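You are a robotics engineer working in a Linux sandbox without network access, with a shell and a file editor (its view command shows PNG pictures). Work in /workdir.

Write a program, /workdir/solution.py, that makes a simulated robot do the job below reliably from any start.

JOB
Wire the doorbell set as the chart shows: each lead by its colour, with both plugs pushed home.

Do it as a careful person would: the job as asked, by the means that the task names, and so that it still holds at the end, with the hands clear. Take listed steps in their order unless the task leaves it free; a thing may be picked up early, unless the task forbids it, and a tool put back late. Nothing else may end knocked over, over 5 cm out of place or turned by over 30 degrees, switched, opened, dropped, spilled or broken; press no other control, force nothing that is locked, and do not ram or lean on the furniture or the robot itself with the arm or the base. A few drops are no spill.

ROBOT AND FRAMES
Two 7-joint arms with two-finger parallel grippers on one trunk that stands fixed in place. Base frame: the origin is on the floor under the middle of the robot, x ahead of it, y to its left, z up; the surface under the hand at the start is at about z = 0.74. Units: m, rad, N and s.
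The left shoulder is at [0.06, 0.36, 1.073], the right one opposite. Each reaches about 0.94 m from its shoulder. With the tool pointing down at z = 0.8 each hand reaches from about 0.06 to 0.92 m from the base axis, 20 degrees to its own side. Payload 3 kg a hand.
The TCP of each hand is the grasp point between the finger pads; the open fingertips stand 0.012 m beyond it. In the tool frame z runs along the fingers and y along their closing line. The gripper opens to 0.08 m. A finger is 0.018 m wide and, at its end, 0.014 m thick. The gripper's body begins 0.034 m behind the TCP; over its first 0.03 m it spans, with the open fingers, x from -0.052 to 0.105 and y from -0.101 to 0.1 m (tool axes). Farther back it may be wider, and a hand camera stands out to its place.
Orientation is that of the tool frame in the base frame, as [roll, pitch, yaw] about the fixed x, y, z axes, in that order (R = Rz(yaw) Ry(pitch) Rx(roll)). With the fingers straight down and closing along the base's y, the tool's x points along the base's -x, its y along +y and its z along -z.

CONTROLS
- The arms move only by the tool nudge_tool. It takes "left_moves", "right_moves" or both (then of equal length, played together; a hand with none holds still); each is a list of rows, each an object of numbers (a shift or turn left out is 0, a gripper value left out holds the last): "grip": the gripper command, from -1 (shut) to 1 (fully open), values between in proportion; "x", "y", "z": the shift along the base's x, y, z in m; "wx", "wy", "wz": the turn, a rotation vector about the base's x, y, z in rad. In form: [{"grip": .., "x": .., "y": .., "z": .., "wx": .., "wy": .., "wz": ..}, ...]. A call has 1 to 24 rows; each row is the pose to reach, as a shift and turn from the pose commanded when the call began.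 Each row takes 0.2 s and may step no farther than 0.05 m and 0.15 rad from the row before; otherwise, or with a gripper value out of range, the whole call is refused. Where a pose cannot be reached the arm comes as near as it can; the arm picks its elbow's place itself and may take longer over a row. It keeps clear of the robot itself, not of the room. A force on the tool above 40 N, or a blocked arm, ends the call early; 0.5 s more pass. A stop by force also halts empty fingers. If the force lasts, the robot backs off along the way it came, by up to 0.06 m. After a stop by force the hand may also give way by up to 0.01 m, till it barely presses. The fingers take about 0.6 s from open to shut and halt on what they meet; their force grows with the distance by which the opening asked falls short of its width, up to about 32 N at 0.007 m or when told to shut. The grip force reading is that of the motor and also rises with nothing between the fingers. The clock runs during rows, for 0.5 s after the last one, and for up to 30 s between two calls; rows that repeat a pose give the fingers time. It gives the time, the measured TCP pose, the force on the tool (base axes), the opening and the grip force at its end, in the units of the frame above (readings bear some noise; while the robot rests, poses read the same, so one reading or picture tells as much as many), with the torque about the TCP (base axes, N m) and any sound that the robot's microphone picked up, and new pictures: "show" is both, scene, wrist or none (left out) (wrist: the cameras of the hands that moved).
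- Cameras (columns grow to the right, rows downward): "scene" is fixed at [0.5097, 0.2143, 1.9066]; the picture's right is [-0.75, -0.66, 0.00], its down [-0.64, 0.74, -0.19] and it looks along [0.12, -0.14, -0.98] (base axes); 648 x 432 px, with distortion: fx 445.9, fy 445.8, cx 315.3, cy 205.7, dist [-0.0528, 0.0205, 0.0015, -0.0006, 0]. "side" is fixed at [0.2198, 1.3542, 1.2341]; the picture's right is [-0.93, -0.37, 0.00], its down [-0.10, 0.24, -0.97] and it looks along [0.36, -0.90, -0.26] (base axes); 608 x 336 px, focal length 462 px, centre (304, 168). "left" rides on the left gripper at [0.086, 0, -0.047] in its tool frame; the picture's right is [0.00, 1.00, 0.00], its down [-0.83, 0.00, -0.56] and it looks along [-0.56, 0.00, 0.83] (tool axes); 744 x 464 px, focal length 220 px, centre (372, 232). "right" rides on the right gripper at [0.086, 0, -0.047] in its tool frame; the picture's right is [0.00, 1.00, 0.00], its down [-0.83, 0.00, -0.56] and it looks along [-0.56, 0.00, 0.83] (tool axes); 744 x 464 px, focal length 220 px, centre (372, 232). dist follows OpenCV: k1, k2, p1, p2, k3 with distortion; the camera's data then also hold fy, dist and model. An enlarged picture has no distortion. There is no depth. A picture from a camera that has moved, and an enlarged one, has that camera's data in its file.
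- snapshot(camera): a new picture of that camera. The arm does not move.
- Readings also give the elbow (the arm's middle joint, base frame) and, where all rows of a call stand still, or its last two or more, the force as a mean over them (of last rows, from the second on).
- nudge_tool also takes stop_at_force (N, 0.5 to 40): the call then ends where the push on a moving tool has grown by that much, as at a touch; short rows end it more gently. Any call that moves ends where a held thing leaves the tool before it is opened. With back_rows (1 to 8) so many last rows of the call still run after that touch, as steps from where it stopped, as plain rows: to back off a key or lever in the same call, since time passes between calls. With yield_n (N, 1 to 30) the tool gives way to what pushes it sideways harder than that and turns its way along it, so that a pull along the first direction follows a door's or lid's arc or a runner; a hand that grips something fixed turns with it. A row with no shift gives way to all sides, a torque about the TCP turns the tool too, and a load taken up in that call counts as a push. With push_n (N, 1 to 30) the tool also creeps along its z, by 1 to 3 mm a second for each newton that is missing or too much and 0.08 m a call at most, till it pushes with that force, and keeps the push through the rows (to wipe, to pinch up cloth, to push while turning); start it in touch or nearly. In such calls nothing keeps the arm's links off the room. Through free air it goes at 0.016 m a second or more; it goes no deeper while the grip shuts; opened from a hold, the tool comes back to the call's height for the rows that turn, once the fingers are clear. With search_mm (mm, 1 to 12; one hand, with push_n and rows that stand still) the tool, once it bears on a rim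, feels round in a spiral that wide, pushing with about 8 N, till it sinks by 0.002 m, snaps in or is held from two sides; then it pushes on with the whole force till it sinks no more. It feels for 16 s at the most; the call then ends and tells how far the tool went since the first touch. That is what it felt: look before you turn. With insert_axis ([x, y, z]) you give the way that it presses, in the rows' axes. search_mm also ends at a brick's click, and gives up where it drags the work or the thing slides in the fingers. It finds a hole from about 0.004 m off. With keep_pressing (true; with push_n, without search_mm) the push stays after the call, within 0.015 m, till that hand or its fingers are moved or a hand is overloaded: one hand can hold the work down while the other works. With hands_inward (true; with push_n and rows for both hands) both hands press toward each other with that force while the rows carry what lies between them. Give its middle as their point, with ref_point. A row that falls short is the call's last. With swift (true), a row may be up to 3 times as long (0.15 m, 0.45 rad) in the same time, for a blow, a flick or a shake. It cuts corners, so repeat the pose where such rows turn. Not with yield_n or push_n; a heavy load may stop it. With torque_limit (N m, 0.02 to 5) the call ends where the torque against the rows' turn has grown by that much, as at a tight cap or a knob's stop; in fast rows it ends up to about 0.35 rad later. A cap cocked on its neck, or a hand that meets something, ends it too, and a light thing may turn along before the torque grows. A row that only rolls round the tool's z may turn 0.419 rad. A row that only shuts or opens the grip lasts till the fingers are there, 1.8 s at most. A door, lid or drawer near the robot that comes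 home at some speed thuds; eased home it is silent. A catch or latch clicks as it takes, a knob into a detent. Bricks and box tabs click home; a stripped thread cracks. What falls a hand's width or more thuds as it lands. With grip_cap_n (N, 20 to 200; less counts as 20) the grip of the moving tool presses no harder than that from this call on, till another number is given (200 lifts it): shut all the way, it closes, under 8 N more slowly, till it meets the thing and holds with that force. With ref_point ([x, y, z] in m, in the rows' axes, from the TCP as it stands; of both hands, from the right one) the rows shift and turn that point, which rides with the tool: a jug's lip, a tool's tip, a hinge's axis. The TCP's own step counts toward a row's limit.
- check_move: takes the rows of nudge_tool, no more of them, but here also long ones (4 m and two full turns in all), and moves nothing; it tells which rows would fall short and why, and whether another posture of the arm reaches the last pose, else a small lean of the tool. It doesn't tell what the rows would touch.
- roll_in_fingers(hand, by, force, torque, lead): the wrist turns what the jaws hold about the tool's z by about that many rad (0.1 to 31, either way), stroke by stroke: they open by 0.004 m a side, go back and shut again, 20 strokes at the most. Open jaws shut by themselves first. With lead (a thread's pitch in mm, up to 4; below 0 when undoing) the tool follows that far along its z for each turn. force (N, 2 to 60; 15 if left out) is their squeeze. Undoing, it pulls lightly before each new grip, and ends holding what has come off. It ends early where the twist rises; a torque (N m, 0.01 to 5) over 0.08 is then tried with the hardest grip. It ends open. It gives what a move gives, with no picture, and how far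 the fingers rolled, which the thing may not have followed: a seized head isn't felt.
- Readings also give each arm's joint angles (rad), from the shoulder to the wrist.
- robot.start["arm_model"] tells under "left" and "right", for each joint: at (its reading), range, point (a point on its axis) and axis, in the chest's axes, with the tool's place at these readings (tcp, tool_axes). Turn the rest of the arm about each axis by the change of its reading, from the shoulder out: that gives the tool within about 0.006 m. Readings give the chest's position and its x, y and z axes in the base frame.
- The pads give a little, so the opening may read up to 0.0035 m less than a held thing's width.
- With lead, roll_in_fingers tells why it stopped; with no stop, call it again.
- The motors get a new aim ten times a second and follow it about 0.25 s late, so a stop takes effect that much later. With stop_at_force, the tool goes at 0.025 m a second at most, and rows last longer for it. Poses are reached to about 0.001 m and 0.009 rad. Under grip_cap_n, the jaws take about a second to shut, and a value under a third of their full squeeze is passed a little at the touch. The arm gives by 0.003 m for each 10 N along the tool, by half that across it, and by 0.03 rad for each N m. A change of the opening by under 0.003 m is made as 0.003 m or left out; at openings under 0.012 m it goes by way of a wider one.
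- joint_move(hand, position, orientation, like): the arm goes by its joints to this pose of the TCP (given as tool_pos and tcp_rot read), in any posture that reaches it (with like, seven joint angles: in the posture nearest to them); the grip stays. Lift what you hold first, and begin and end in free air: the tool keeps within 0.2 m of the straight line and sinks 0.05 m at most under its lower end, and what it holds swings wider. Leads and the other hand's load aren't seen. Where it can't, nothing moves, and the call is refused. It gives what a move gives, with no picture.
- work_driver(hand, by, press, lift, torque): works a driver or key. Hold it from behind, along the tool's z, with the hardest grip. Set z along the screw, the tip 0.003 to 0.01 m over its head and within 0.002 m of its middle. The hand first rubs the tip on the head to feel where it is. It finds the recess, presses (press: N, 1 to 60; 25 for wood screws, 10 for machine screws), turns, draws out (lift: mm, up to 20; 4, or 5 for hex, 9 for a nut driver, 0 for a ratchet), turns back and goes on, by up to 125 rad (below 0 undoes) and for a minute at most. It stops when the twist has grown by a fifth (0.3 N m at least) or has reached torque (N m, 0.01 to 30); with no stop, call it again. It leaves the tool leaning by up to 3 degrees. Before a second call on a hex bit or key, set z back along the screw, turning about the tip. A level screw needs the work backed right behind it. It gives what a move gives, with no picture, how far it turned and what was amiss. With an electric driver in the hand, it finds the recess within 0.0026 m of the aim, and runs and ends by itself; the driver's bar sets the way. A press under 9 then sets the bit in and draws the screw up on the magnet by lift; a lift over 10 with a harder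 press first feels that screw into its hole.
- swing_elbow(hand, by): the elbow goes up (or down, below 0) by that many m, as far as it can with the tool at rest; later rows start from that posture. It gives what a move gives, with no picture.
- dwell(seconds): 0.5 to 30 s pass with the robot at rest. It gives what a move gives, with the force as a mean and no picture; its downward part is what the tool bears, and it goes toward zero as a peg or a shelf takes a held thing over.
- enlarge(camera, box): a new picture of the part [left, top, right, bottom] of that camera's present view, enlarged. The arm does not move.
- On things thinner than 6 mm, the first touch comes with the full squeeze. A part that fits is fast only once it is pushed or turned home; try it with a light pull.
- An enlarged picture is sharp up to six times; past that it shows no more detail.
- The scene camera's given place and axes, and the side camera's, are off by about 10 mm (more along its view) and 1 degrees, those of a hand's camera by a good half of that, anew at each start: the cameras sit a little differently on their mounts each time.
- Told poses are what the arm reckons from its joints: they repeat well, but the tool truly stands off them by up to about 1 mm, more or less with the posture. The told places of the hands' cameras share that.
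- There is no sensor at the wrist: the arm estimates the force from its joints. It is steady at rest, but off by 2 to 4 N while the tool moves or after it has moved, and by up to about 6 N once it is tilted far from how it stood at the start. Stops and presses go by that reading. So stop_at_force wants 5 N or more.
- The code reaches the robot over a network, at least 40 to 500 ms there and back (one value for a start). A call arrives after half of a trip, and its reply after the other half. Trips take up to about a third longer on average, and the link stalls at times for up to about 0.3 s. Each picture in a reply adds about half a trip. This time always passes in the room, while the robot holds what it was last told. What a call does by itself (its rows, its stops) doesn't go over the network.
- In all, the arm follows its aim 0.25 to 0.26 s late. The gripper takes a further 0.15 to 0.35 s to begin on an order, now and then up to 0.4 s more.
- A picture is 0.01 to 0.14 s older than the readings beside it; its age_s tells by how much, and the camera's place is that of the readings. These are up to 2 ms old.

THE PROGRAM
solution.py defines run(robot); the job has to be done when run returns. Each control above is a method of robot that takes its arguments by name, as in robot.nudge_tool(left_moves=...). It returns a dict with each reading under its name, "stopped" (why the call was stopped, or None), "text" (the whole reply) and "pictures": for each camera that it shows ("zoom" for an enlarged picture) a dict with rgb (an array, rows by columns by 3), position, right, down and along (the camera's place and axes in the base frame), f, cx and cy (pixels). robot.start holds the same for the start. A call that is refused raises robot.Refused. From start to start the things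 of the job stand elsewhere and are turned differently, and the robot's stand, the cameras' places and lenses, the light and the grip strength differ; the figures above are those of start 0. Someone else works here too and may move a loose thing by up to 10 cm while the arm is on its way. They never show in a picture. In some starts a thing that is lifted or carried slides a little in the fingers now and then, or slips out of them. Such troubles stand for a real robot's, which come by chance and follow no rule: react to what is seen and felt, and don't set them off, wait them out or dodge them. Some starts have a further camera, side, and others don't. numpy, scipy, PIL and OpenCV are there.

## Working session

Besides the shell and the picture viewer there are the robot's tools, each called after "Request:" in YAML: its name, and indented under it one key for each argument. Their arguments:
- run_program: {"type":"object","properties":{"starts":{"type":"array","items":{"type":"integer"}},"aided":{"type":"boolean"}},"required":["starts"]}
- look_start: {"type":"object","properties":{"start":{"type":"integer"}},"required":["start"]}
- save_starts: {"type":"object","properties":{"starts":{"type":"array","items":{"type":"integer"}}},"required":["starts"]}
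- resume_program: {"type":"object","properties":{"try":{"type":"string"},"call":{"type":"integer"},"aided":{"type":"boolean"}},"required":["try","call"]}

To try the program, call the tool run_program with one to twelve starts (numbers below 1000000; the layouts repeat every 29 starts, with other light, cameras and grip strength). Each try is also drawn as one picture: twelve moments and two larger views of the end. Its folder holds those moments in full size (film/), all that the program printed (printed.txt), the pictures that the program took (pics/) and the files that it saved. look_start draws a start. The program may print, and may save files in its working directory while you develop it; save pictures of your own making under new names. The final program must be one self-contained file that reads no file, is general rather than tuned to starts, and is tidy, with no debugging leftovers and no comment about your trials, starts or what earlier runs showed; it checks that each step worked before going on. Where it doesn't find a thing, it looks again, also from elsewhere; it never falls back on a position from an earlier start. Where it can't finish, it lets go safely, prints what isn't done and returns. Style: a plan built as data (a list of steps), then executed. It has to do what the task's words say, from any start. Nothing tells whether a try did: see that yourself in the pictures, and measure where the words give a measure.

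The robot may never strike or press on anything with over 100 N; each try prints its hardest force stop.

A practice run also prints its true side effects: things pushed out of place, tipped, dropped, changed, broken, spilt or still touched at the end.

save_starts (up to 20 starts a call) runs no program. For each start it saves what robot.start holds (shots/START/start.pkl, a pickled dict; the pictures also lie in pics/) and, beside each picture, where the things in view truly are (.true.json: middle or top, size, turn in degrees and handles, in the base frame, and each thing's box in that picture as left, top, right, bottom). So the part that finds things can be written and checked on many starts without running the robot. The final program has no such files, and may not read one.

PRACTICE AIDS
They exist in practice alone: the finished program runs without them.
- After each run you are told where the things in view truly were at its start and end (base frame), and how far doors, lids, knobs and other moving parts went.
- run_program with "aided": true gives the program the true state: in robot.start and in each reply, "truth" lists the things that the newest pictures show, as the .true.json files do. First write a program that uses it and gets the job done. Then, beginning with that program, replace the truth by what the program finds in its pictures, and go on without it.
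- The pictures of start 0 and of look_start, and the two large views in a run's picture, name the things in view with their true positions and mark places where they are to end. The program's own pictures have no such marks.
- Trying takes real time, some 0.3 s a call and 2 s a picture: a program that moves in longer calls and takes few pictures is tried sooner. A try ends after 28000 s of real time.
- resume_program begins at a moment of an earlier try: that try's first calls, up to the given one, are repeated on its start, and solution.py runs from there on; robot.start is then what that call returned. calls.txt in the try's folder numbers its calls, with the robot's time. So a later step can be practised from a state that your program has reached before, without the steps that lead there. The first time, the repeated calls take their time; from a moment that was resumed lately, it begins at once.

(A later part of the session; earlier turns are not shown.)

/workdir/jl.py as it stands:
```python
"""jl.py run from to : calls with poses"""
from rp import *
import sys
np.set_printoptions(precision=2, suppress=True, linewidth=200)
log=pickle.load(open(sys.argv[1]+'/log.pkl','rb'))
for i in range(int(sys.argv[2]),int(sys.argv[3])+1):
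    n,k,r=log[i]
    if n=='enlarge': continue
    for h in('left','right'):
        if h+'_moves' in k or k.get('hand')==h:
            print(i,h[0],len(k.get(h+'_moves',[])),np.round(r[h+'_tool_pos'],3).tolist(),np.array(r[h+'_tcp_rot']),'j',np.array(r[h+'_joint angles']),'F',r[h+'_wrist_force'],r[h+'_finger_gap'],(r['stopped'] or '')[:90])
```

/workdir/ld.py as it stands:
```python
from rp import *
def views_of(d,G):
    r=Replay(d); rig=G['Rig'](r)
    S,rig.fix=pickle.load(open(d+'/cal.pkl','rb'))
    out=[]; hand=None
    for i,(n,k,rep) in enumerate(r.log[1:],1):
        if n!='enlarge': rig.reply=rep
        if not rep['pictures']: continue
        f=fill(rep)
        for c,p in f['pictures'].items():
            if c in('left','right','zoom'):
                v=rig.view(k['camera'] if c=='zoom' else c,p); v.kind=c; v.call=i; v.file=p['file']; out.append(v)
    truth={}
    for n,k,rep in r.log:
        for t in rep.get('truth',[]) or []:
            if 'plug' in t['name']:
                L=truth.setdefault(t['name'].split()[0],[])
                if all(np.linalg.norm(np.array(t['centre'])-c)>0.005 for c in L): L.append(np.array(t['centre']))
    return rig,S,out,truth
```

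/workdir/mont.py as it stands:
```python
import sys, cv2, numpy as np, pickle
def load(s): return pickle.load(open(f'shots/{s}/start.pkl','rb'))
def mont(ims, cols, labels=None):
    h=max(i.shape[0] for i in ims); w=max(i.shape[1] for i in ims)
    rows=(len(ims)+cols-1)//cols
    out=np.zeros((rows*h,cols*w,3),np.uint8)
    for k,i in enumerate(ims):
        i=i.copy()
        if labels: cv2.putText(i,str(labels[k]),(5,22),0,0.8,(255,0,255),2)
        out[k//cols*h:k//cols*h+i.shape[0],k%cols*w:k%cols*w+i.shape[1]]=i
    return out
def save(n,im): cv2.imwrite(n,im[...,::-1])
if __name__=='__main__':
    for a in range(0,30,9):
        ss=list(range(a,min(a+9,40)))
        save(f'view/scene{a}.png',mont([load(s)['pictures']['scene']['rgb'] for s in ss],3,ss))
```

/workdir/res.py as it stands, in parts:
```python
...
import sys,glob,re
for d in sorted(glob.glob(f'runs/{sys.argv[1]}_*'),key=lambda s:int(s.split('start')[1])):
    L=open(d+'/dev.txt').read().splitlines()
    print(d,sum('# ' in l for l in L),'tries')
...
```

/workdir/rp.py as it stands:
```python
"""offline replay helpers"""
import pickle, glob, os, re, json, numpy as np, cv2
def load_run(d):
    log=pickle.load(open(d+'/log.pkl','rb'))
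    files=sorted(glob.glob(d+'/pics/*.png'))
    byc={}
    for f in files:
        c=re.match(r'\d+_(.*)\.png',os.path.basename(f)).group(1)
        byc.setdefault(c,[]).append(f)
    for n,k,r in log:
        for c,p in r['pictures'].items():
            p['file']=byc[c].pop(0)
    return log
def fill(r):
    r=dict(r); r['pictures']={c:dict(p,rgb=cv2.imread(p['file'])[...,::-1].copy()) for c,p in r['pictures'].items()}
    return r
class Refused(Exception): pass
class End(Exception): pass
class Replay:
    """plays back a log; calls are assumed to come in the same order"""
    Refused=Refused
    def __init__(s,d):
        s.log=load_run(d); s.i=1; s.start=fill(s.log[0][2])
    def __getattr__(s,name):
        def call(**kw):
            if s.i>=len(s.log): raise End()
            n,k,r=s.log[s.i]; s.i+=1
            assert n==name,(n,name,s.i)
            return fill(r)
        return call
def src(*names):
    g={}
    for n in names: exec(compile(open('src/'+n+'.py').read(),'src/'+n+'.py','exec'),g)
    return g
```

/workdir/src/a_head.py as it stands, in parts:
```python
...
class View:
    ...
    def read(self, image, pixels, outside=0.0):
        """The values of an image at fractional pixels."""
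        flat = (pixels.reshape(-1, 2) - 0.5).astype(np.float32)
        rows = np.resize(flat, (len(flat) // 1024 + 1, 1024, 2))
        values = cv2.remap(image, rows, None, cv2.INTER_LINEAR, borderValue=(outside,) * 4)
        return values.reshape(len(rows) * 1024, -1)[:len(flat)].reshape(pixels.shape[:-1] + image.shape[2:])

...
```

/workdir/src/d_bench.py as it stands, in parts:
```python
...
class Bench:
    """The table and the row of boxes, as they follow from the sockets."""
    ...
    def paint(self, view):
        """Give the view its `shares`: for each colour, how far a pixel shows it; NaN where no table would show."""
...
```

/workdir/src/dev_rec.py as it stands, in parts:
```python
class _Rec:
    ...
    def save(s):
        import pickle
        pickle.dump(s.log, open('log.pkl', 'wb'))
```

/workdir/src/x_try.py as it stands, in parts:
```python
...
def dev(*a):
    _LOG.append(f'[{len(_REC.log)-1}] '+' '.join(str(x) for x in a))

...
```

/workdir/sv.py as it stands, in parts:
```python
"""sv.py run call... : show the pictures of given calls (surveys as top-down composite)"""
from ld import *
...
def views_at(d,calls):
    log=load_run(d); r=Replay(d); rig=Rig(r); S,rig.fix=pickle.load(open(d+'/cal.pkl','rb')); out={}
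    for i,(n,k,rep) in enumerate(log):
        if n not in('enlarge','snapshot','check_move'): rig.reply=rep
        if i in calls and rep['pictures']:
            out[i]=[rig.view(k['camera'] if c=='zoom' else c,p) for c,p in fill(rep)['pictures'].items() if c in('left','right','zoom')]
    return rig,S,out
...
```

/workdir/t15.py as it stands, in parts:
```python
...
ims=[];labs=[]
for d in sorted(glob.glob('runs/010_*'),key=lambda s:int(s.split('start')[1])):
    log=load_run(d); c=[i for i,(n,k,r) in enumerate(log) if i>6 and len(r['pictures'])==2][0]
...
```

View /workdir/view/a.png

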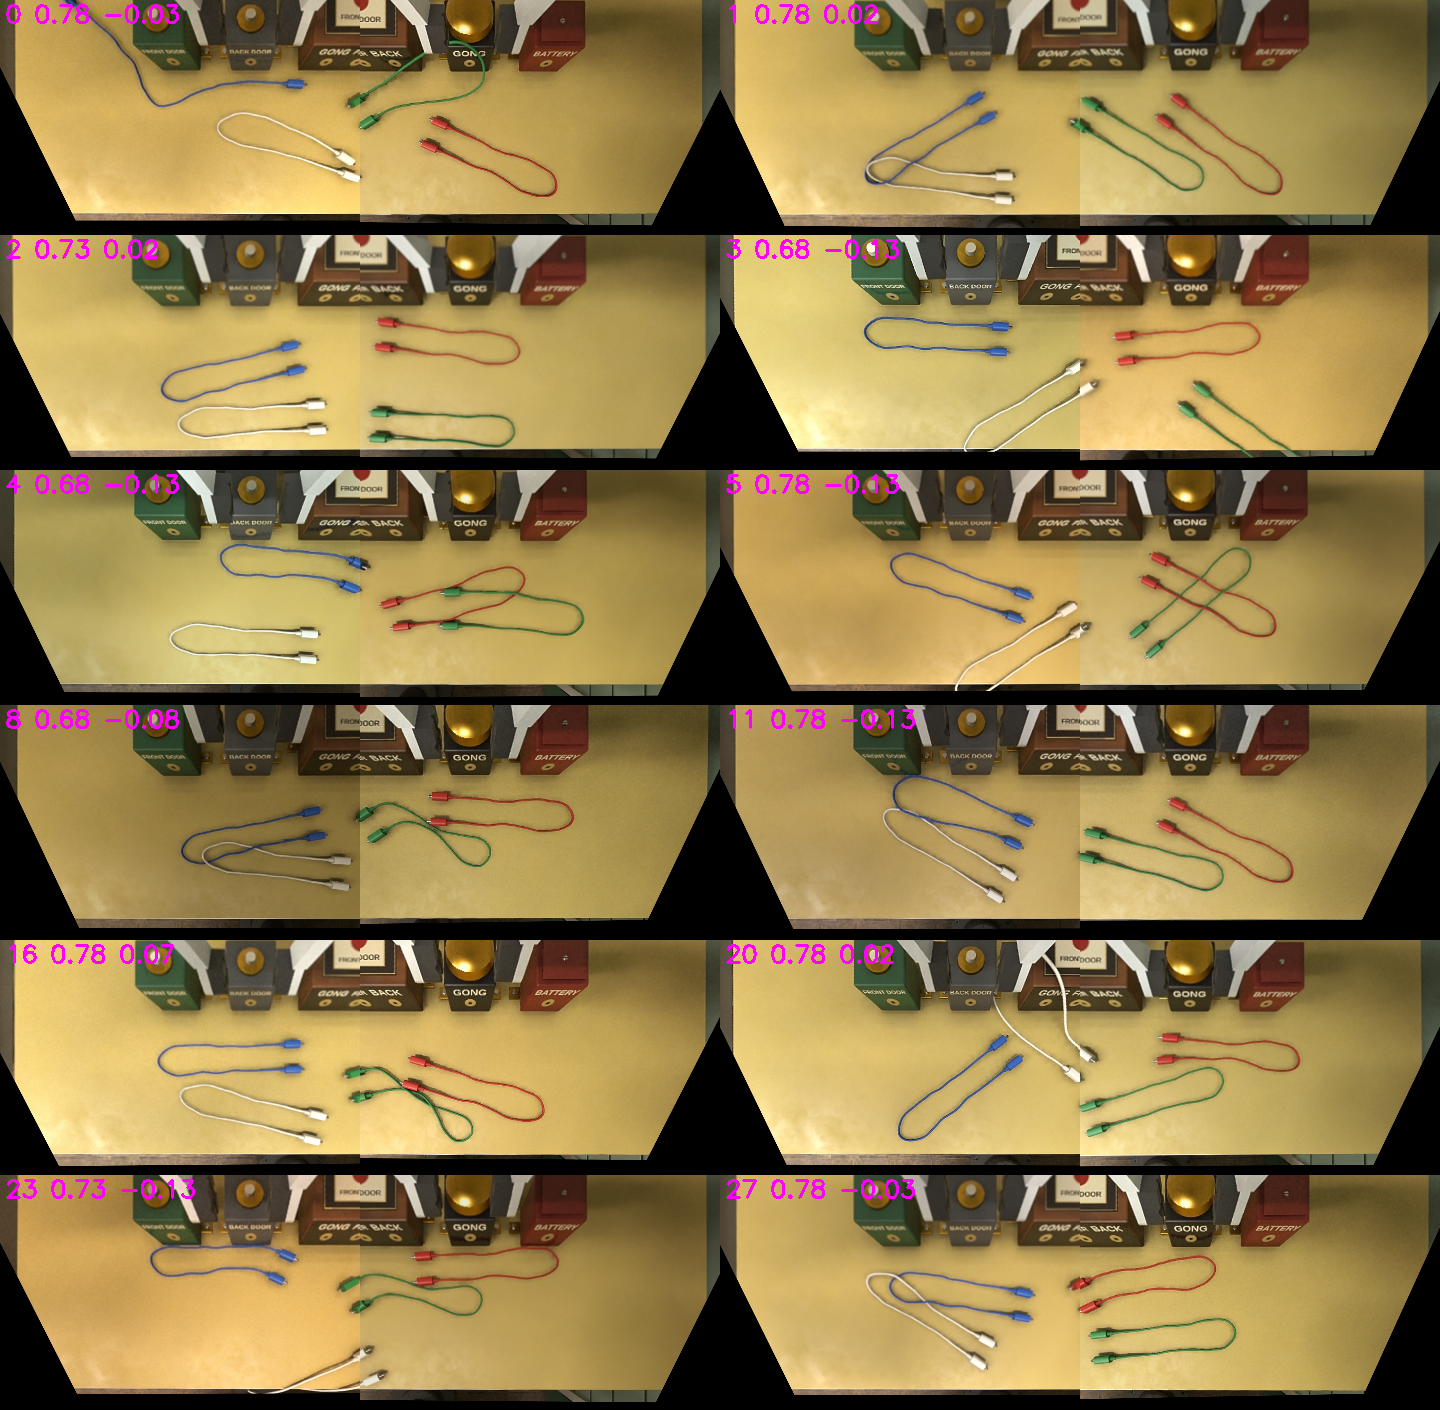

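```bash
cd /workdir && cat > t16.py <<'E'
from sv import *
ims=[];labs=[]
for d in sorted(glob.glob(f'runs/{sys.argv[1]}_*'),key=lambda s:int(s.split('start')[1])):
    L=open(d+'/dev.txt').read().splitlines(); log=load_run(d); head=''
    for l in L:
        if '# ' in l: head=l
        if ' search ' in l:
            c=int(l[1:l.index(']')])
            while log[c][0]!='enlarge': c-=1
            im=fill(log[c][2])['pictures']['zoom']['rgb'][::-1,::-1]
            ims.append(cv2.resize(im,None,fx=0.5,fy=0.5,interpolation=cv2.INTER_AREA)); labs.append(f"s{d.split('start')[1]} {c} {'ok' if 'snap' in l else ''}")
            print(labs[-1],head[:110], '|',L[L.index(l)-1][:90])
save('view/a.png',mont(ims,4,labs))
E
python3 t16.py 010
```

```text
s0 178 ok [167] # blue 5 t=368 [ 0.638 -0.033  1.774] 0.7 ('right', 'sides', -0.01, 0) 0.25 None | [179] push True [] [ -0.4  -0.1  -1.5  -4.4 -13. ] [0.5, 1.5, -1.5]
s1 233  [222] # white 2 t=591 [ 0.59  -0.013 -1.581] 2.7 ('left', 'sides', -0.01, 0) 0.25 None | [234] push True [] [-5.6  1.  -1.7  9.7 -4. ] [-1.7, -1.0, -1.7]
s2 143  [132] # green 4 t=283 [ 0.513 -0.023  1.394] 0.7 ('right', 'sides', -0.01, 0) 0.25 None | [144] push True [] [-4.2  0.3 -0.4  0.5 -4. ] [-4.3, -1.3, -0.2]
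s3 181  [171] # white 2 t=362 [ 0.511 -0.204 -1.072] 0.2 ('right', 'sides', -0.01, 0) 0.25 None | [182] push True [] [ -5.    0.5  -2.6   2.4 -26. ] [0.1, -1.4, 0.6]
s3 237  [227] # white 2 t=502 [ 0.553 -0.188  0.316] 0.6 ('right', 'sides', -0.01, 0) 0.25 None | [238] push True [] [ -2.8  -0.   -1.8   6.7 -12. ] [0.2, -0.1, -1.7]
s3 253  [243] # white 2 t=545 [ 0.649 -0.222  0.059] 4.5 ('right', 'sides', -0.01, 0) 0.25 None | [254] push False [] [  4.3   0.6  -0.7   0.8 -18. ] [-19.5, 1.1, 3.6]
s3 282  [272] # white 2 t=626 [ 0.551 -0.192  0.367] 0.7 ('right', 'sides', -0.01, 0) 0.25 None | [283] push True [] [ -2.8   0.5  -3.4  -0.1 -27. ] [3.5, -0.2, -0.2]
s3 298  [288] # white 2 t=669 [ 0.644 -0.227  0.146] 4.6 ('right', 'sides', -0.01, 0) 0.25 None | [299] push False [] [  4.1   0.7  -1.2   1.5 -16. ] [-19.4, 1.1, 2.8]
s4 134  [123] # blue 1 t=290 [ 0.509 -0.304 -2.161] 0.7 ('right', 'sides', -0.01, 3.1) -0.62 None | [135] push True [] [ 6.4  0.7  1.1  0.3 11. ] [-0.6, 0.5, -2.7]
s4 152  [142] # blue 1 t=356 [ 0.539 -0.357 -1.157] 2.0 ('right', 'sides', -0.01, 0) 0.33 None | [153] push False [] [  3.6   0.1  -2.1   3.1 -11. ] [-20.6, 1.9, -0.6]
s8 140  [129] # green 4 t=308 [0.55  0.341 1.871] 0.6 ('left', 'sides', -0.01, 3.1) -0.35 None | [141] push True [] [-7.8  0.4  0.2 -1.8 11. ] [-2.6, 0.0, -1.8]
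s8 305 ok [294] # white 2 t=720 [ 0.481 -0.134 -1.729] 0.5 ('left', 'sides', -0.01, 0) 0.25 None | [306] push True [] [-5.8 -0.4 -0.5  3.2 -5. ] [-0.7, 0.0, -0.7]
s16 128 ok [117] # green 4 t=293 [ 0.631  0.087 -2.282] 5.4 ('left', 'sides', -0.01, 0) 0.25 None | [129] push True [] [ -2.1  -0.7  -3.4   1.2 -20. ] [2.8, -0.9, -1.9]
s20 57  [46] # red 0 t=102 [ 0.62  -0.251  1.719] 0.1 ('right', 'sides', -0.01, 0) 0.33 None | [58] push True [] [ -3.4  -0.4  -2.    6.5 -16. ] [-0.5, 0.8, 2.8]
s20 73  [63] # red 0 t=149 [ 0.74  -0.309  0.381] 4.3 ('right', 'sides', -0.01, 0) 0.33 None | [74] push True [] [ 1.7  0.7  2.6 -5.8  2. ] [-0.8, 1.5, 0.2]
s20 100  [89] # red 0 t=209 [ 0.571 -0.23   1.54 ] 0.1 ('right', 'sides', -0.01, 0) 0.33 None | [101] push True [] [ 2.9  1.5  1.6  1.1 -2. ] [-1.3, 1.8, 1.0]
s20 308  [297] # white 6 t=661 [ 0.568 -0.209 -1.587] 0.6 ('left', 'sides', -0.01, 0) 0.33 None | [309] push True [] [ 9.6 -0.4 -1.2  3.4 -4. ] [-1.6, -0.9, -0.4]
s23 175  [163] # white 2 t=411 [ 0.445 -0.143 -1.273] 0.2 ('right', 'sides', -0.01, 0) 0.25 None | [176] push True [] [ -3.8   0.3  -2.5  -3.5 -14. ] [-1.3, 2.0, -2.0]
```

View /workdir/view/a.png

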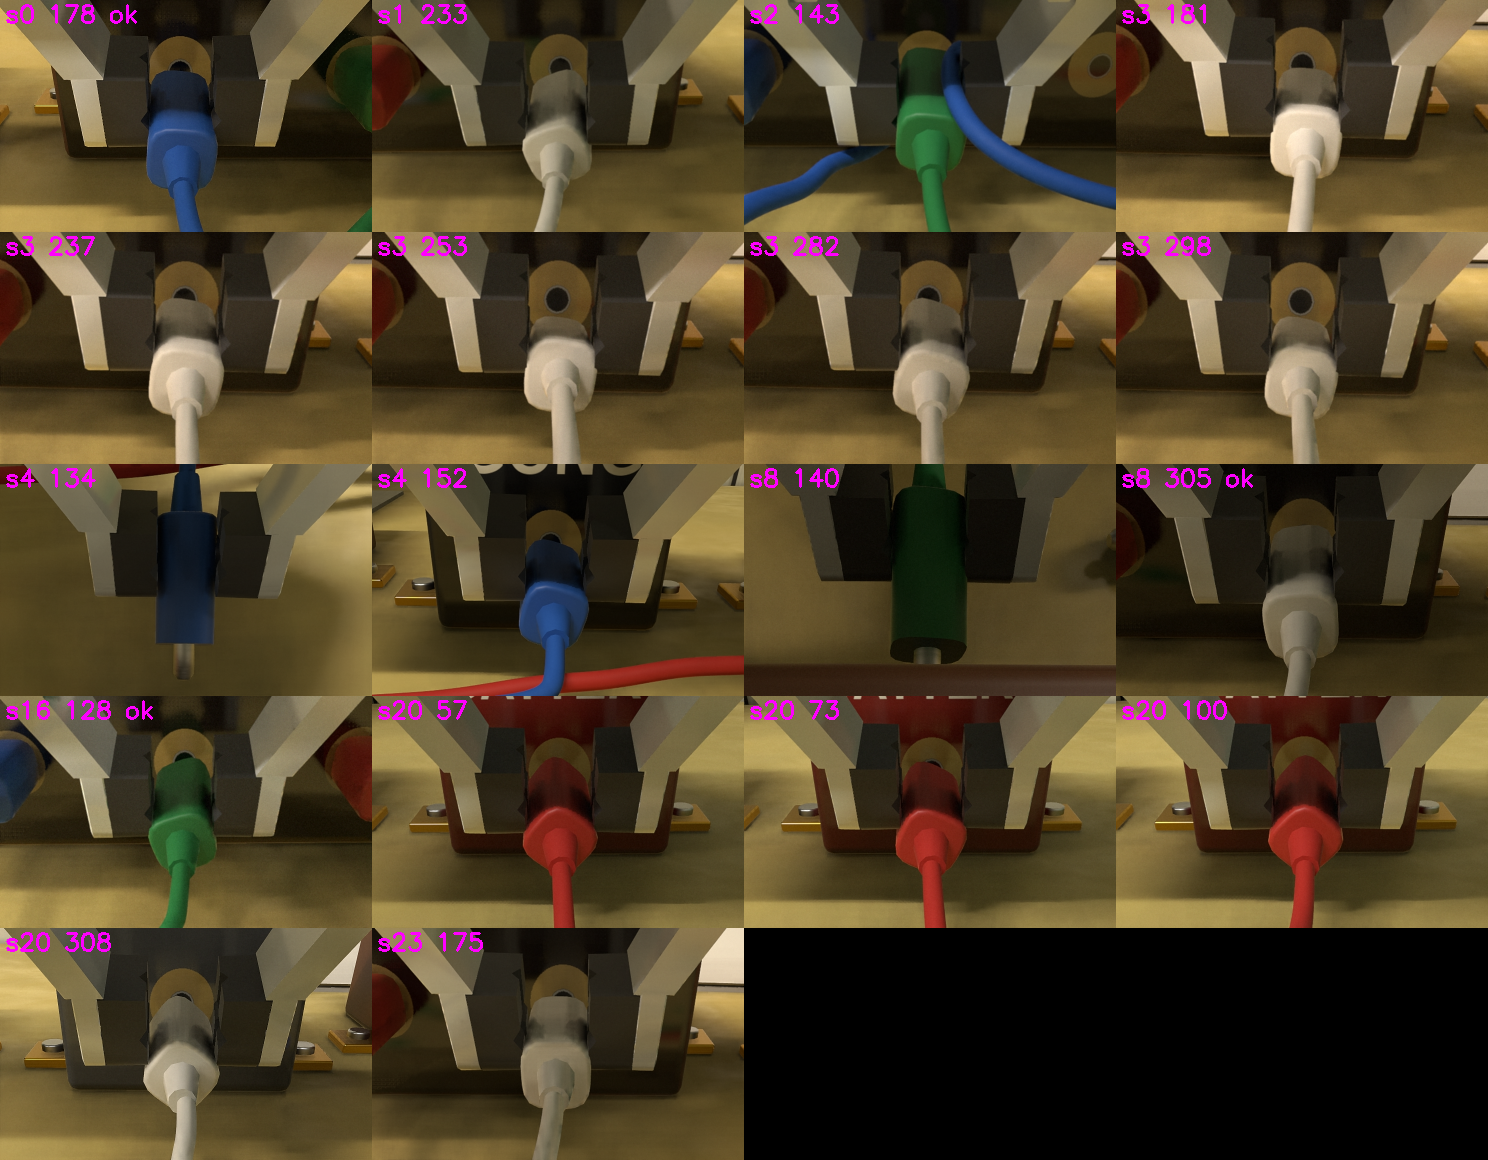

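```bash
cd /workdir && cat > t17.py <<'E'
from sv import *
np.set_printoptions(precision=1, suppress=True, linewidth=200)
first=True
for d in sorted(glob.glob(f'runs/{sys.argv[1]}_*'),key=lambda s:int(s.split('start')[1])):
    L=open(d+'/dev.txt').read().splitlines(); log=pickle.load(open(d+'/log.pkl','rb')); S,_=pickle.load(open(d+'/cal.pkl','rb'))
    for l in L:
        if '# ' in l: head=l
        if ' close ' in l: close=l
        if ' shut ' in l: shut=l
        if ' push ' in l:
            c=int(l[1:l.index(']')])
            while log[c][0]!='enlarge': c-=1
            col,s=head.split()[2],int(head.split()[3])
            T=[t for t in log[c][2]['truth'] if t['name']==col+' plug']
            if first: print(T); first=False
            exp=np.array([np.median(S[:,0])-0.04,S[s,1],np.median(S[:,2])])
            t=min(T,key=lambda t:np.linalg.norm(t['middle']-exp)) if T else None
            cl=np.array(close.split('[')[2].split(']')[0].split(),float)
            ok='snap' in l
            e=(t['middle']-exp)*1e3 if t else None
            if not ok or (t and np.abs(e[1:]).max()>1.6): print(d[-7:],c,col,s,'ok ' if ok else 'NO ','rev' if ', 3.1)' in head else '   ',e,'z',cl[2],'pitch',cl[4],shut.split()[2:5])
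E
python3 t17.py 010
```

```text
[{'name': 'red plug', 'centre': [0.736, -0.058, 0.771], 'size': [0.015, 0.015, 0.05], 'yaw': 77.0, 'tilt': 91, 'foot_top_z': [0.763, 0.779]}, {'name': 'red plug', 'centre': [0.693, -0.204, 0.747], 'size': [0.015, 0.015, 0.05], 'yaw': 64.0, 'tilt': 90, 'foot_top_z': [0.74, 0.755]}]Traceback (most recent call last):
  File "/workdir/t17.py", line 17, in <module>
    t=min(T,key=lambda t:np.linalg.norm(t['middle']-exp)) if T else None
      ~~~^^^^^^^^^^^^^^^^^^^^^^^^^^^^^^^^^^^^^^^^^^^^^^^^
  File "/workdir/t17.py", line 17, in <lambda>
    t=min(T,key=lambda t:np.linalg.norm(t['middle']-exp)) if T else None
                                        ~^^^^^^^^^^
KeyError: 'middle'
```

```bash
cd /workdir && sed -i "s/t\['middle'\]/np.array(t['centre'])/g; s/if first: print(T); first=False/pass/; s/e,'z'/e,'tilt',t and t['tilt'],'z'/; s/np.abs(e\[1:\]).max()>1.6/(np.abs(e[1:]).max()>1.6 or abs(t['tilt']-90)>5)/" t17.py && python3 t17.py 010
```

```text
_start0 59 green 7 ok  rev [0.4 0.2 2.4] tilt 90 z 0.746 pitch 0.067 ['False', '-0.0007', '0.0149']
_start0 178 blue 5 NO      [-3.6  0.1 -0.6] tilt 96 z 0.75 pitch -0.173 ['False', '-0.0011', '0.0145']
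_start1 233 white 2 NO      [-0.8  0.7 -1.5] tilt 96 z 0.75 pitch -0.107 ['False', '0.0003', '0.0147']
_start2 143 green 4 NO      [-5.9  0.7  4.5] tilt 99 z 0.743 pitch -0.158 ['False', '-0.001', '0.0144']
_start3 60 red 3 ok      [-1.8 -0.6 -1.9] tilt 90 z 0.748 pitch -0.031 ['False', '0.0005', '0.014']
_start3 181 white 2 NO      [ 1.2 -0.3 -2.9] tilt 90 z 0.751 pitch -0.009 ['False', '0.0004', '0.0137']
_start3 237 white 2 NO      [-1.8  0.7 -1.9] tilt 93 z 0.751 pitch -0.095 ['False', '-0.0002', '0.014']
_start3 253 white 2 NO      [ 0.2  0.7 -4.9] tilt 82 z 0.754 pitch 0.005 ['False', '-0.0004', '0.014']
_start3 282 white 2 NO      [ 0.2  0.7 -3.9] tilt 94 z 0.752 pitch -0.075 ['False', '0.0001', '0.014']
_start3 298 white 2 NO      [ 1.2  0.7 -5.9] tilt 85 z 0.754 pitch -0.032 ['False', '0.0002', '0.014']
_start4 79 green 4 ok      [-0.2 -0.2 -0.2] tilt 96 z 0.746 pitch -0.023 ['False', '0.0002', '0.0139']
_start4 134 blue 1 NO  rev [ 0.8 -0.6 -1.2] tilt 81 z 0.751 pitch 0.001 ['False', '0.0002', '0.014']
_start4 152 blue 1 NO      [ 0.8  1.4 -3.2] tilt 96 z 0.751 pitch -0.104 ['False', '0.0003', '0.0144']
_start8 140 green 4 NO  rev [2.4 0.4 2.4] tilt 81 z 0.749 pitch -0.049 ['False', '-0.0', '0.0144']
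_start8 305 white 2 NO      [-0.6  0.1 -2.6] tilt 101 z 0.751 pitch -0.163 ['False', '-0.0003', '0.0137']
start16 32 red 3 ok      [-0.2 -1.7 -0.7] tilt 90 z 0.747 pitch -0.038 ['False', '0.001', '0.014']
start16 60 blue 1 ok  rev [-0.2 -0.9  2.3] tilt 86 z 0.747 pitch -0.02 ['False', '-0.0009', '0.0142']
start16 128 green 4 NO      [ 0.8 -0.6 -0.7] tilt 97 z 0.749 pitch -0.102 ['False', '0.0', '0.0144']
start20 31 red 3 ok      [-1.7 -0.3  2.4] tilt 91 z 0.748 pitch -0.165 ['False', '-0.0004', '0.014']
start20 57 red 0 NO      [ 0.3  0.3 -0.6] tilt 98 z 0.751 pitch -0.142 ['False', '-0.0005', '0.0156']
start20 73 red 0 NO      [ 1.3  1.3 -1.6] tilt 97 z 0.751 pitch -0.104 ['False', '-0.0002', '0.0146']
start20 100 red 0 NO      [ 1.3 -0.7 -0.6] tilt 98 z 0.751 pitch -0.147 ['False', '-0.0002', '0.0156']
start20 308 white 6 NO      [ 2.3  0.5 -2.6] tilt 96 z 0.752 pitch -0.109 ['False', '-0.0002', '0.0152']
start23 175 white 2 NO      [ 1.7  0.3 -1.9] tilt 94 z 0.751 pitch 0.123 ['False', '0.0002', '0.0139']
start27 18 red 3 ok      [-2.3  0.1  2.3] tilt 91 z 0.746 pitch -0.02 ['False', '-0.0003', '0.0139']
start27 135 blue 1 ok  rev [-2.3 -0.6  2.3] tilt 90 z 0.746 pitch 0.03 ['False', '-0.0005', '0.014']
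start27 234 white 6 ok      [-2.3  0.7  2.3] tilt 94 z 0.747 pitch 0.018 ['False', '-0.0003', '0.0144']
```

```bash
cd /workdir && cat > t18.py <<'E'
from rp import *
import sys
for d in sorted(glob.glob(f'runs/{sys.argv[1]}_*'),key=lambda s:int(s.split('start')[1])):
    log=pickle.load(open(d+'/log.pkl','rb')); S,_=pickle.load(open(d+'/cal.pkl','rb'))
    for i,(n,k,r) in enumerate(log):
        s=r.get('stopped') or ''
        if s and 'changed by as much' not in s and 'sank' not in s and n!='enlarge':
            h='left' if '(left' in s else 'right'
            print(d[-7:],i,{a:b for a,b in k.items() if 'moves' not in a and a!='show'},s[:75],(np.array(r[h+'_tool_pos'])-[S[:,0].mean(),S[:,1].mean(),0.74]).round(3),np.round(r[h+'_tcp_rot'][1:],2))
        elif n!='enlarge' and 'out of reach' in r['text']: 
            print(d[-7:],i,'reach',[l for l in r['text'].splitlines() if 'out of reach' in l][0][:4],[l for l in r['text'].splitlines() if 'out of reach' in l][0][-90:]) if len(sys.argv)>2 else 0
E
python3 t18.py 010; python3 t18.py 010 1 | grep reach | grep -v "start2 " | head -20
```

```text
_start2 116 {} stopped in row 3 (right hand): the force on the tool passed its limit at 40 [-0.015 -0.219  0.054] [-0.6 -0. ]
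_start4 108 {} stopped in row 3 (left hand): the force on the tool passed its limit at 40  [-0.014  0.36   0.067] [-0.61 -0.  ]
_start4 135 {'stop_at_force': 24} stopped in row 13 (right hand): the force on the tool passed its limit at 4 [-0.014 -0.219  0.043] [-0.61  0.  ]
_start8 39 {} stopped in row 1 (right hand): the force on the tool passed its limit at 40 [-0.09  -0.233  0.013] [ 0.02 -2.5 ]
start11 62 {} stopped in row 3 (right hand): the force on the tool passed its limit at 40 [-0.014 -0.219  0.06 ] [-0.6 -0. ]
start16 103 {} stopped in row 4 (left hand): the force on the tool passed its limit at 40  [-0.015  0.36   0.068] [-0.61  0.  ]
start20 39 {'stop_at_force': 9} stopped in row 6 (right hand): the force on the tool passed its limit at 40 [-0.086 -0.264  0.012] [ 0.02 -2.67]
start20 74 {'stop_at_force': 24} stopped in row 12 (right hand): the held thing left the tool; the commanded [-0.02  -0.36   0.043] [0.33 3.14]
start20 75 {'push_n': 20, 'search_mm': 5, 'insert_axis': [1, 0, 0]} stopped in row 10 (right hand): the force on the tool passed its limit at 4 [-0.013 -0.364  0.047] [0.33 3.13]
start20 101 {'stop_at_force': 24} stopped in row 10 (right hand): the held thing left the tool; the commanded [-0.019 -0.359  0.042] [ 0.33 -3.14]
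start20 148 {} stopped in row 3 (left hand): the force on the tool passed its limit at 40  [-0.014  0.36   0.06 ] [-0.62  0.  ]
start20 176 {} stopped in row 3 (right hand): the force on the tool passed its limit at 40 [-0.015 -0.219  0.06 ] [-0.61 -0.  ]
start20 231 {} stopped in row 15 (left hand): the held thing left the tool; the commanded  [-0.152 -0.023  0.09 ] [0.3  2.44]
start20 294 {} stopped in row 8 (right hand): the force on the tool passed its limit at 40 [-0.148 -0.292  0.24 ] [-0.2  -3.12]
start20 295 {} stopped in row 3 (right hand): the force on the tool passed its limit at 40 [-0.123 -0.265  0.232] [-0.24 -3.11]
start20 296 {} stopped in row 2 (right hand): the force on the tool passed its limit at 40 [-0.11  -0.251  0.226] [-0.24 -3.11]
start20 309 {'stop_at_force': 24} stopped in row 12 (left hand): the held thing left the tool; the commanded  [-0.012  0.22   0.039] [ 0.33 -3.14]
start20 310 {'push_n': 20, 'search_mm': 5, 'insert_axis': [1, 0, 0]} stopped in row 10 (left hand): the force on the tool passed its limit at 40 [-0.012  0.219  0.045] [0.33 3.13]
start20 326 {} stopped in row 9 (right hand): the force on the tool passed its limit at 40 [-0.118 -0.264  0.225] [-0.24 -3.12]
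start23 89 {} stopped in row 3 (left hand): the force on the tool passed its limit at 40  [-0.014  0.359  0.065] [-0.61 -0.  ]
_start5 168 reach righ  far as the arm can: row 14 (row 14: the arm is stretched; short by 0.013 m and 0.017 rad)
_start5 171 reach righ  far as the arm can: row 14 (row 14: the arm is stretched; short by 0.013 m and 0.017 rad)
_start5 174 reach righ  far as the arm can: row 14 (row 14: the arm is stretched; short by 0.012 m and 0.017 rad)
start27 161 reach left as far as the arm can: row 8 (row 8: the arm is stretched; short by 0.026 m and 0.035 rad)
```

```bash
cd /workdir && python3 jl.py runs/010_start20 289 297 | cut -c1-170; python3 jl.py runs/010_start20 37 41 | cut -c1-170;  python3 jl.py runs/010_start8 37 40 | cut -c1-170; python3 sv.py runs/010_start20 36; cp view/a.png view/b.png; ls runs/010_start20/film
```

```text
289 l 1 [0.57, -0.193, 0.764] [ 3.14 -0.   -0.11] j [ 0.49  1.15  0.51  1.18 -0.58  0.95 -2.17] F [0.4, 0.2, 8.3] 0.0288 
290 l 11 [0.566, -0.229, 0.778] [-3.14  0.    0.01] j [ 0.59  1.23  0.49  0.97 -0.53  1.06 -2.07] F [-0.7, -1.2, 1.6] 0.0288 
291 l 4 [0.568, -0.23, 0.764] [ 3.14 -0.01  0.01] j [ 0.6   1.25  0.48  0.95 -0.54  1.04 -2.07] F [-0.6, -0.1, 1.9] 0.0288 
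292 l 1 [0.568, -0.23, 0.764] [ 3.14 -0.01  0.01] j [ 0.6   1.25  0.48  0.94 -0.54  1.04 -2.07] F [-0.8, -1.1, 3.5] 0.0438 
293 l 7 [0.568, -0.23, 0.88] [-3.14 -0.    0.01] j [ 0.57  1.06  0.53  1.02 -0.5   1.18 -2.08] F [0.2, -2.2, 1.5] 0.0438 
294 l 22 [0.597, -0.12, 0.881] [-3.12 -0.05  0.71] j [ 0.43  0.81  0.41  1.42 -0.41  1.02 -1.48] F [-0.3, -1.4, 1.1] 0.0298 stopped in row 8 (right hand): the force on th
294 r 22 [0.63, -0.272, 0.98] [ 3.11 -0.2  -3.12] j [-0.79  0.52  1.05  1.88 -0.4   1.22  0.41] F [-1.2, 0.7, 1.0] 0.03 stopped in row 8 (right hand): the force on the to
295 l 22 [0.601, -0.099, 0.876] [-3.12 -0.05  0.84] j [ 0.41  0.78  0.39  1.48 -0.39  0.99 -1.38] F [-1.2, 1.4, -0.5] 0.0298 stopped in row 3 (right hand): the force on t
295 r 22 [0.654, -0.244, 0.972] [ 3.1  -0.24 -3.11] j [-0.64  0.64  0.98  1.72 -0.43  1.3   0.45] F [-0.6, 2.0, 0.9] 0.03 stopped in row 3 (right hand): the force on the 
296 l 22 [0.602, -0.088, 0.872] [-3.12 -0.06  0.9 ] j [ 0.4   0.76  0.38  1.52 -0.39  0.97 -1.32] F [-1.4, 0.7, 0.5] 0.0298 stopped in row 2 (right hand): the force on th
296 r 22 [0.667, -0.231, 0.966] [ 3.12 -0.24 -3.11] j [-0.57  0.69  0.95  1.65 -0.46  1.33  0.47] F [-1.4, 0.5, 1.7] 0.03 stopped in row 2 (right hand): the force on the 
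297 l 22 [0.696, 0.24, 0.939] [ 3.14 -0.29  3.14] j [ 0.2   0.61 -0.03  1.49  0.07  1.34  0.14] F [-1.2, -1.2, 0.2] 0.0298 
297 r 22 [0.696, -0.2, 0.939] [-3.14 -0.3   3.14] j [-0.38  0.84  0.85  1.42 -0.49  1.44  0.52] F [-1.7, 0.5, 0.8] 0.03 
37 r 2 [0.691, -0.245, 0.87] [ 3.14  0.03 -2.68] j [-0.71  0.89  1.03  1.82 -0.92  0.98  0.26] F [0.2, 1.6, 0.4] 0.024 
38 r 4 [0.692, -0.245, 0.773] [ 3.14  0.02 -2.68] j [-0.61  1.04  0.89  1.76 -1.04  0.86  0.3 ] F [0.2, 1.3, 0.9] 0.024 
39 r 6 [0.692, -0.244, 0.752] [ 3.14  0.03 -2.67] j [-0.59  1.07  0.85  1.75 -1.06  0.84  0.3 ] F [-0.1, 1.4, 0.7] 0.024 stopped in row 6 (right hand): the force on the t
40 r 1 [0.692, -0.244, 0.752] [ 3.14  0.03 -2.67] j [-0.59  1.07  0.85  1.75 -1.06  0.84  0.3 ] F [-0.5, 1.2, 0.2] 0.0028 
41 r 22 [0.618, -0.332, 0.773] [ 3.14  0.   -1.48] j [-0.99  1.02  1.03  2.06 -1.23  0.89 -0.87] F [0.7, 1.9, 1.9] 0.0028 
37 r 4 [0.59, -0.313, 0.776] [ 3.13  0.02 -2.49] j [-1.16  1.26  1.23  2.14 -1.48  1.1   0.26] F [-2.3, 1.2, 0.7] 0.0238 
38 r 6 [0.589, -0.313, 0.753] [-3.14  0.02 -2.5 ] j [-1.13  1.28  1.18  2.13 -1.52  1.07  0.28] F [-2.6, -1.4, 4.6] 0.0238 
39 r 1 [0.589, -0.313, 0.753] [-3.14  0.02 -2.5 ] j [-1.13  1.28  1.18  2.13 -1.52  1.07  0.28] F [-2.1, 0.3, -0.4] 0.0086 stopped in row 1 (right hand): the force on the
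40 r 8 [0.589, -0.313, 0.88] [-3.14  0.02 -2.5 ] j [-1.25  1.15  1.44  2.2  -1.29  1.21  0.22] F [-2.7, 0.7, 1.0] 0.0086 
00_0s.png
01_27s.png
02_54s.png
03_93s.png
04_120s.png
05_178s.png
06_227s.png
07_283s.png
08_354s.png
09_491s.png
10_611s.png
11_729s.pngTraceback (most recent call last):
  File "/workdir/sv.py", line 28, in <module>
    save('view/a.png',mont(ims,3 if len(calls)>8 else 2,labs))
                      ~~~~^^^^^^^^^^^^^^^^^^^^^^^^^^^^^^^^^^^
  File "/workdir/mont.py", line 4, in mont
    h=max(i.shape[0] for i in ims); w=max(i.shape[1] for i in ims)
ValueError: max() iterable argument is empty
```

View /workdir/runs/010_start20/film.png

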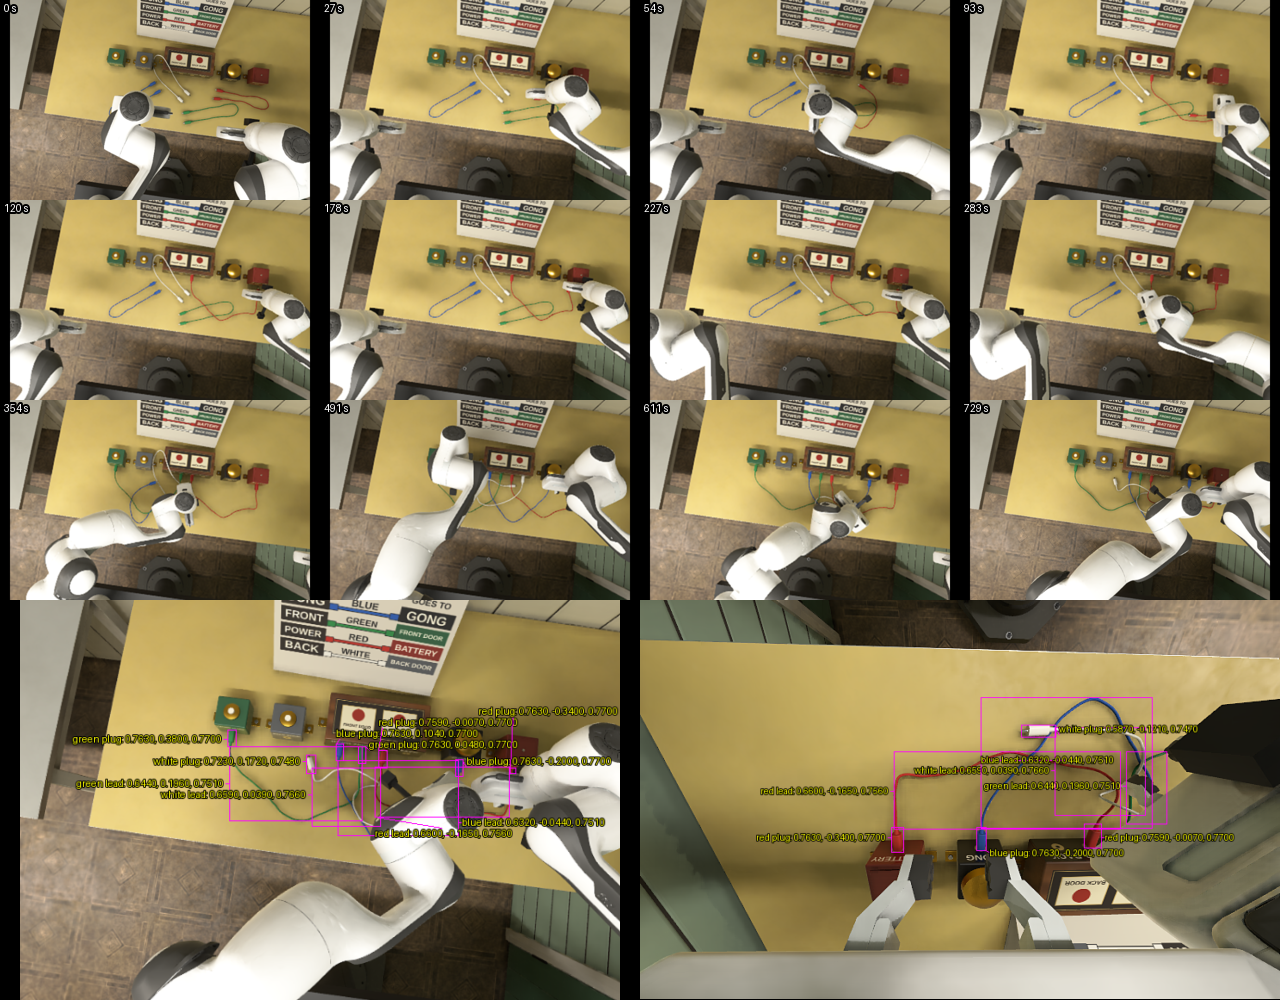

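```bash
cd /workdir && cat > t19.py <<'E'
from sv import *
import sv
np.set_printoptions(precision=1, suppress=True, linewidth=200)
data=[]
for d in sorted(glob.glob('runs/010_*'),key=lambda s:int(s.split('start')[1])):
    L=open(d+'/dev.txt').read().splitlines(); log=load_run(d)
    jobs=[]
    for l in L:
        if '# ' in l: head=l
        if ' close ' in l:
            c=int(l[1:l.index(']')]); c0=c-1
            while log[c0][0]!='enlarge': c0-=1
            cl=np.array(l.split('[')[2].split(']')[0].split(),float)
            jobs.append((c0,c,head.split()[2],cl))
    rig,S,out=views_at(d,[c for j in jobs for c in j[:2]]); B=Bench(S); B.table=np.array([[B.face_x-0.29,B.middle_y-0.7],[B.face_x+0.2,B.middle_y+0.7]])
    for c0,c,col,cl in jobs:
        T=[t for t in log[c][2]['truth'] if t['name']==col+' plug']
        if not T: continue
        t=min(T,key=lambda t:np.linalg.norm(np.array(t['centre'])-cl[:3]))
        vs=[B.paint(out[k][0]) for k in (c0,c)]
        small=[]
        for v in vs:
            small.append(dict(shares={col:v.shares[col].astype(np.float16)},focal=v.focal,centre=v.centre,origin=v.origin,axes=v.axes))
        data.append((d[-7:],c,col,cl,t,B.table_z,small))
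pickle.dump(data,open('view/close.pkl','wb'))
tilt=np.array([x[4]['tilt'] for x in data]); z=np.array([x[4]['centre'][2] for x in data])
print(len(data),np.unique(tilt,return_counts=True),np.unique(z*1000,return_counts=True))
E
python3 t19.py; ls -la view/close.pkl
```

```text
155 (array([ 67,  76,  79,  80,  81,  82,  83,  84,  85,  86,  87,  88,  89,  90,  91,  92,  93, 100]), array([  1,   1,   1,   1,   1,   2,   1,   4,   1,   5,   2,   2,   8, 118,   2,   3,   1,   1])) (array([747., 748., 749., 750., 751., 752., 753., 754.]), array([89, 40, 15,  6,  2,  1,  1,  1]))
-rw-r--r-- 1 agent agent 214163128 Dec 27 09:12 view/close.pkl
```

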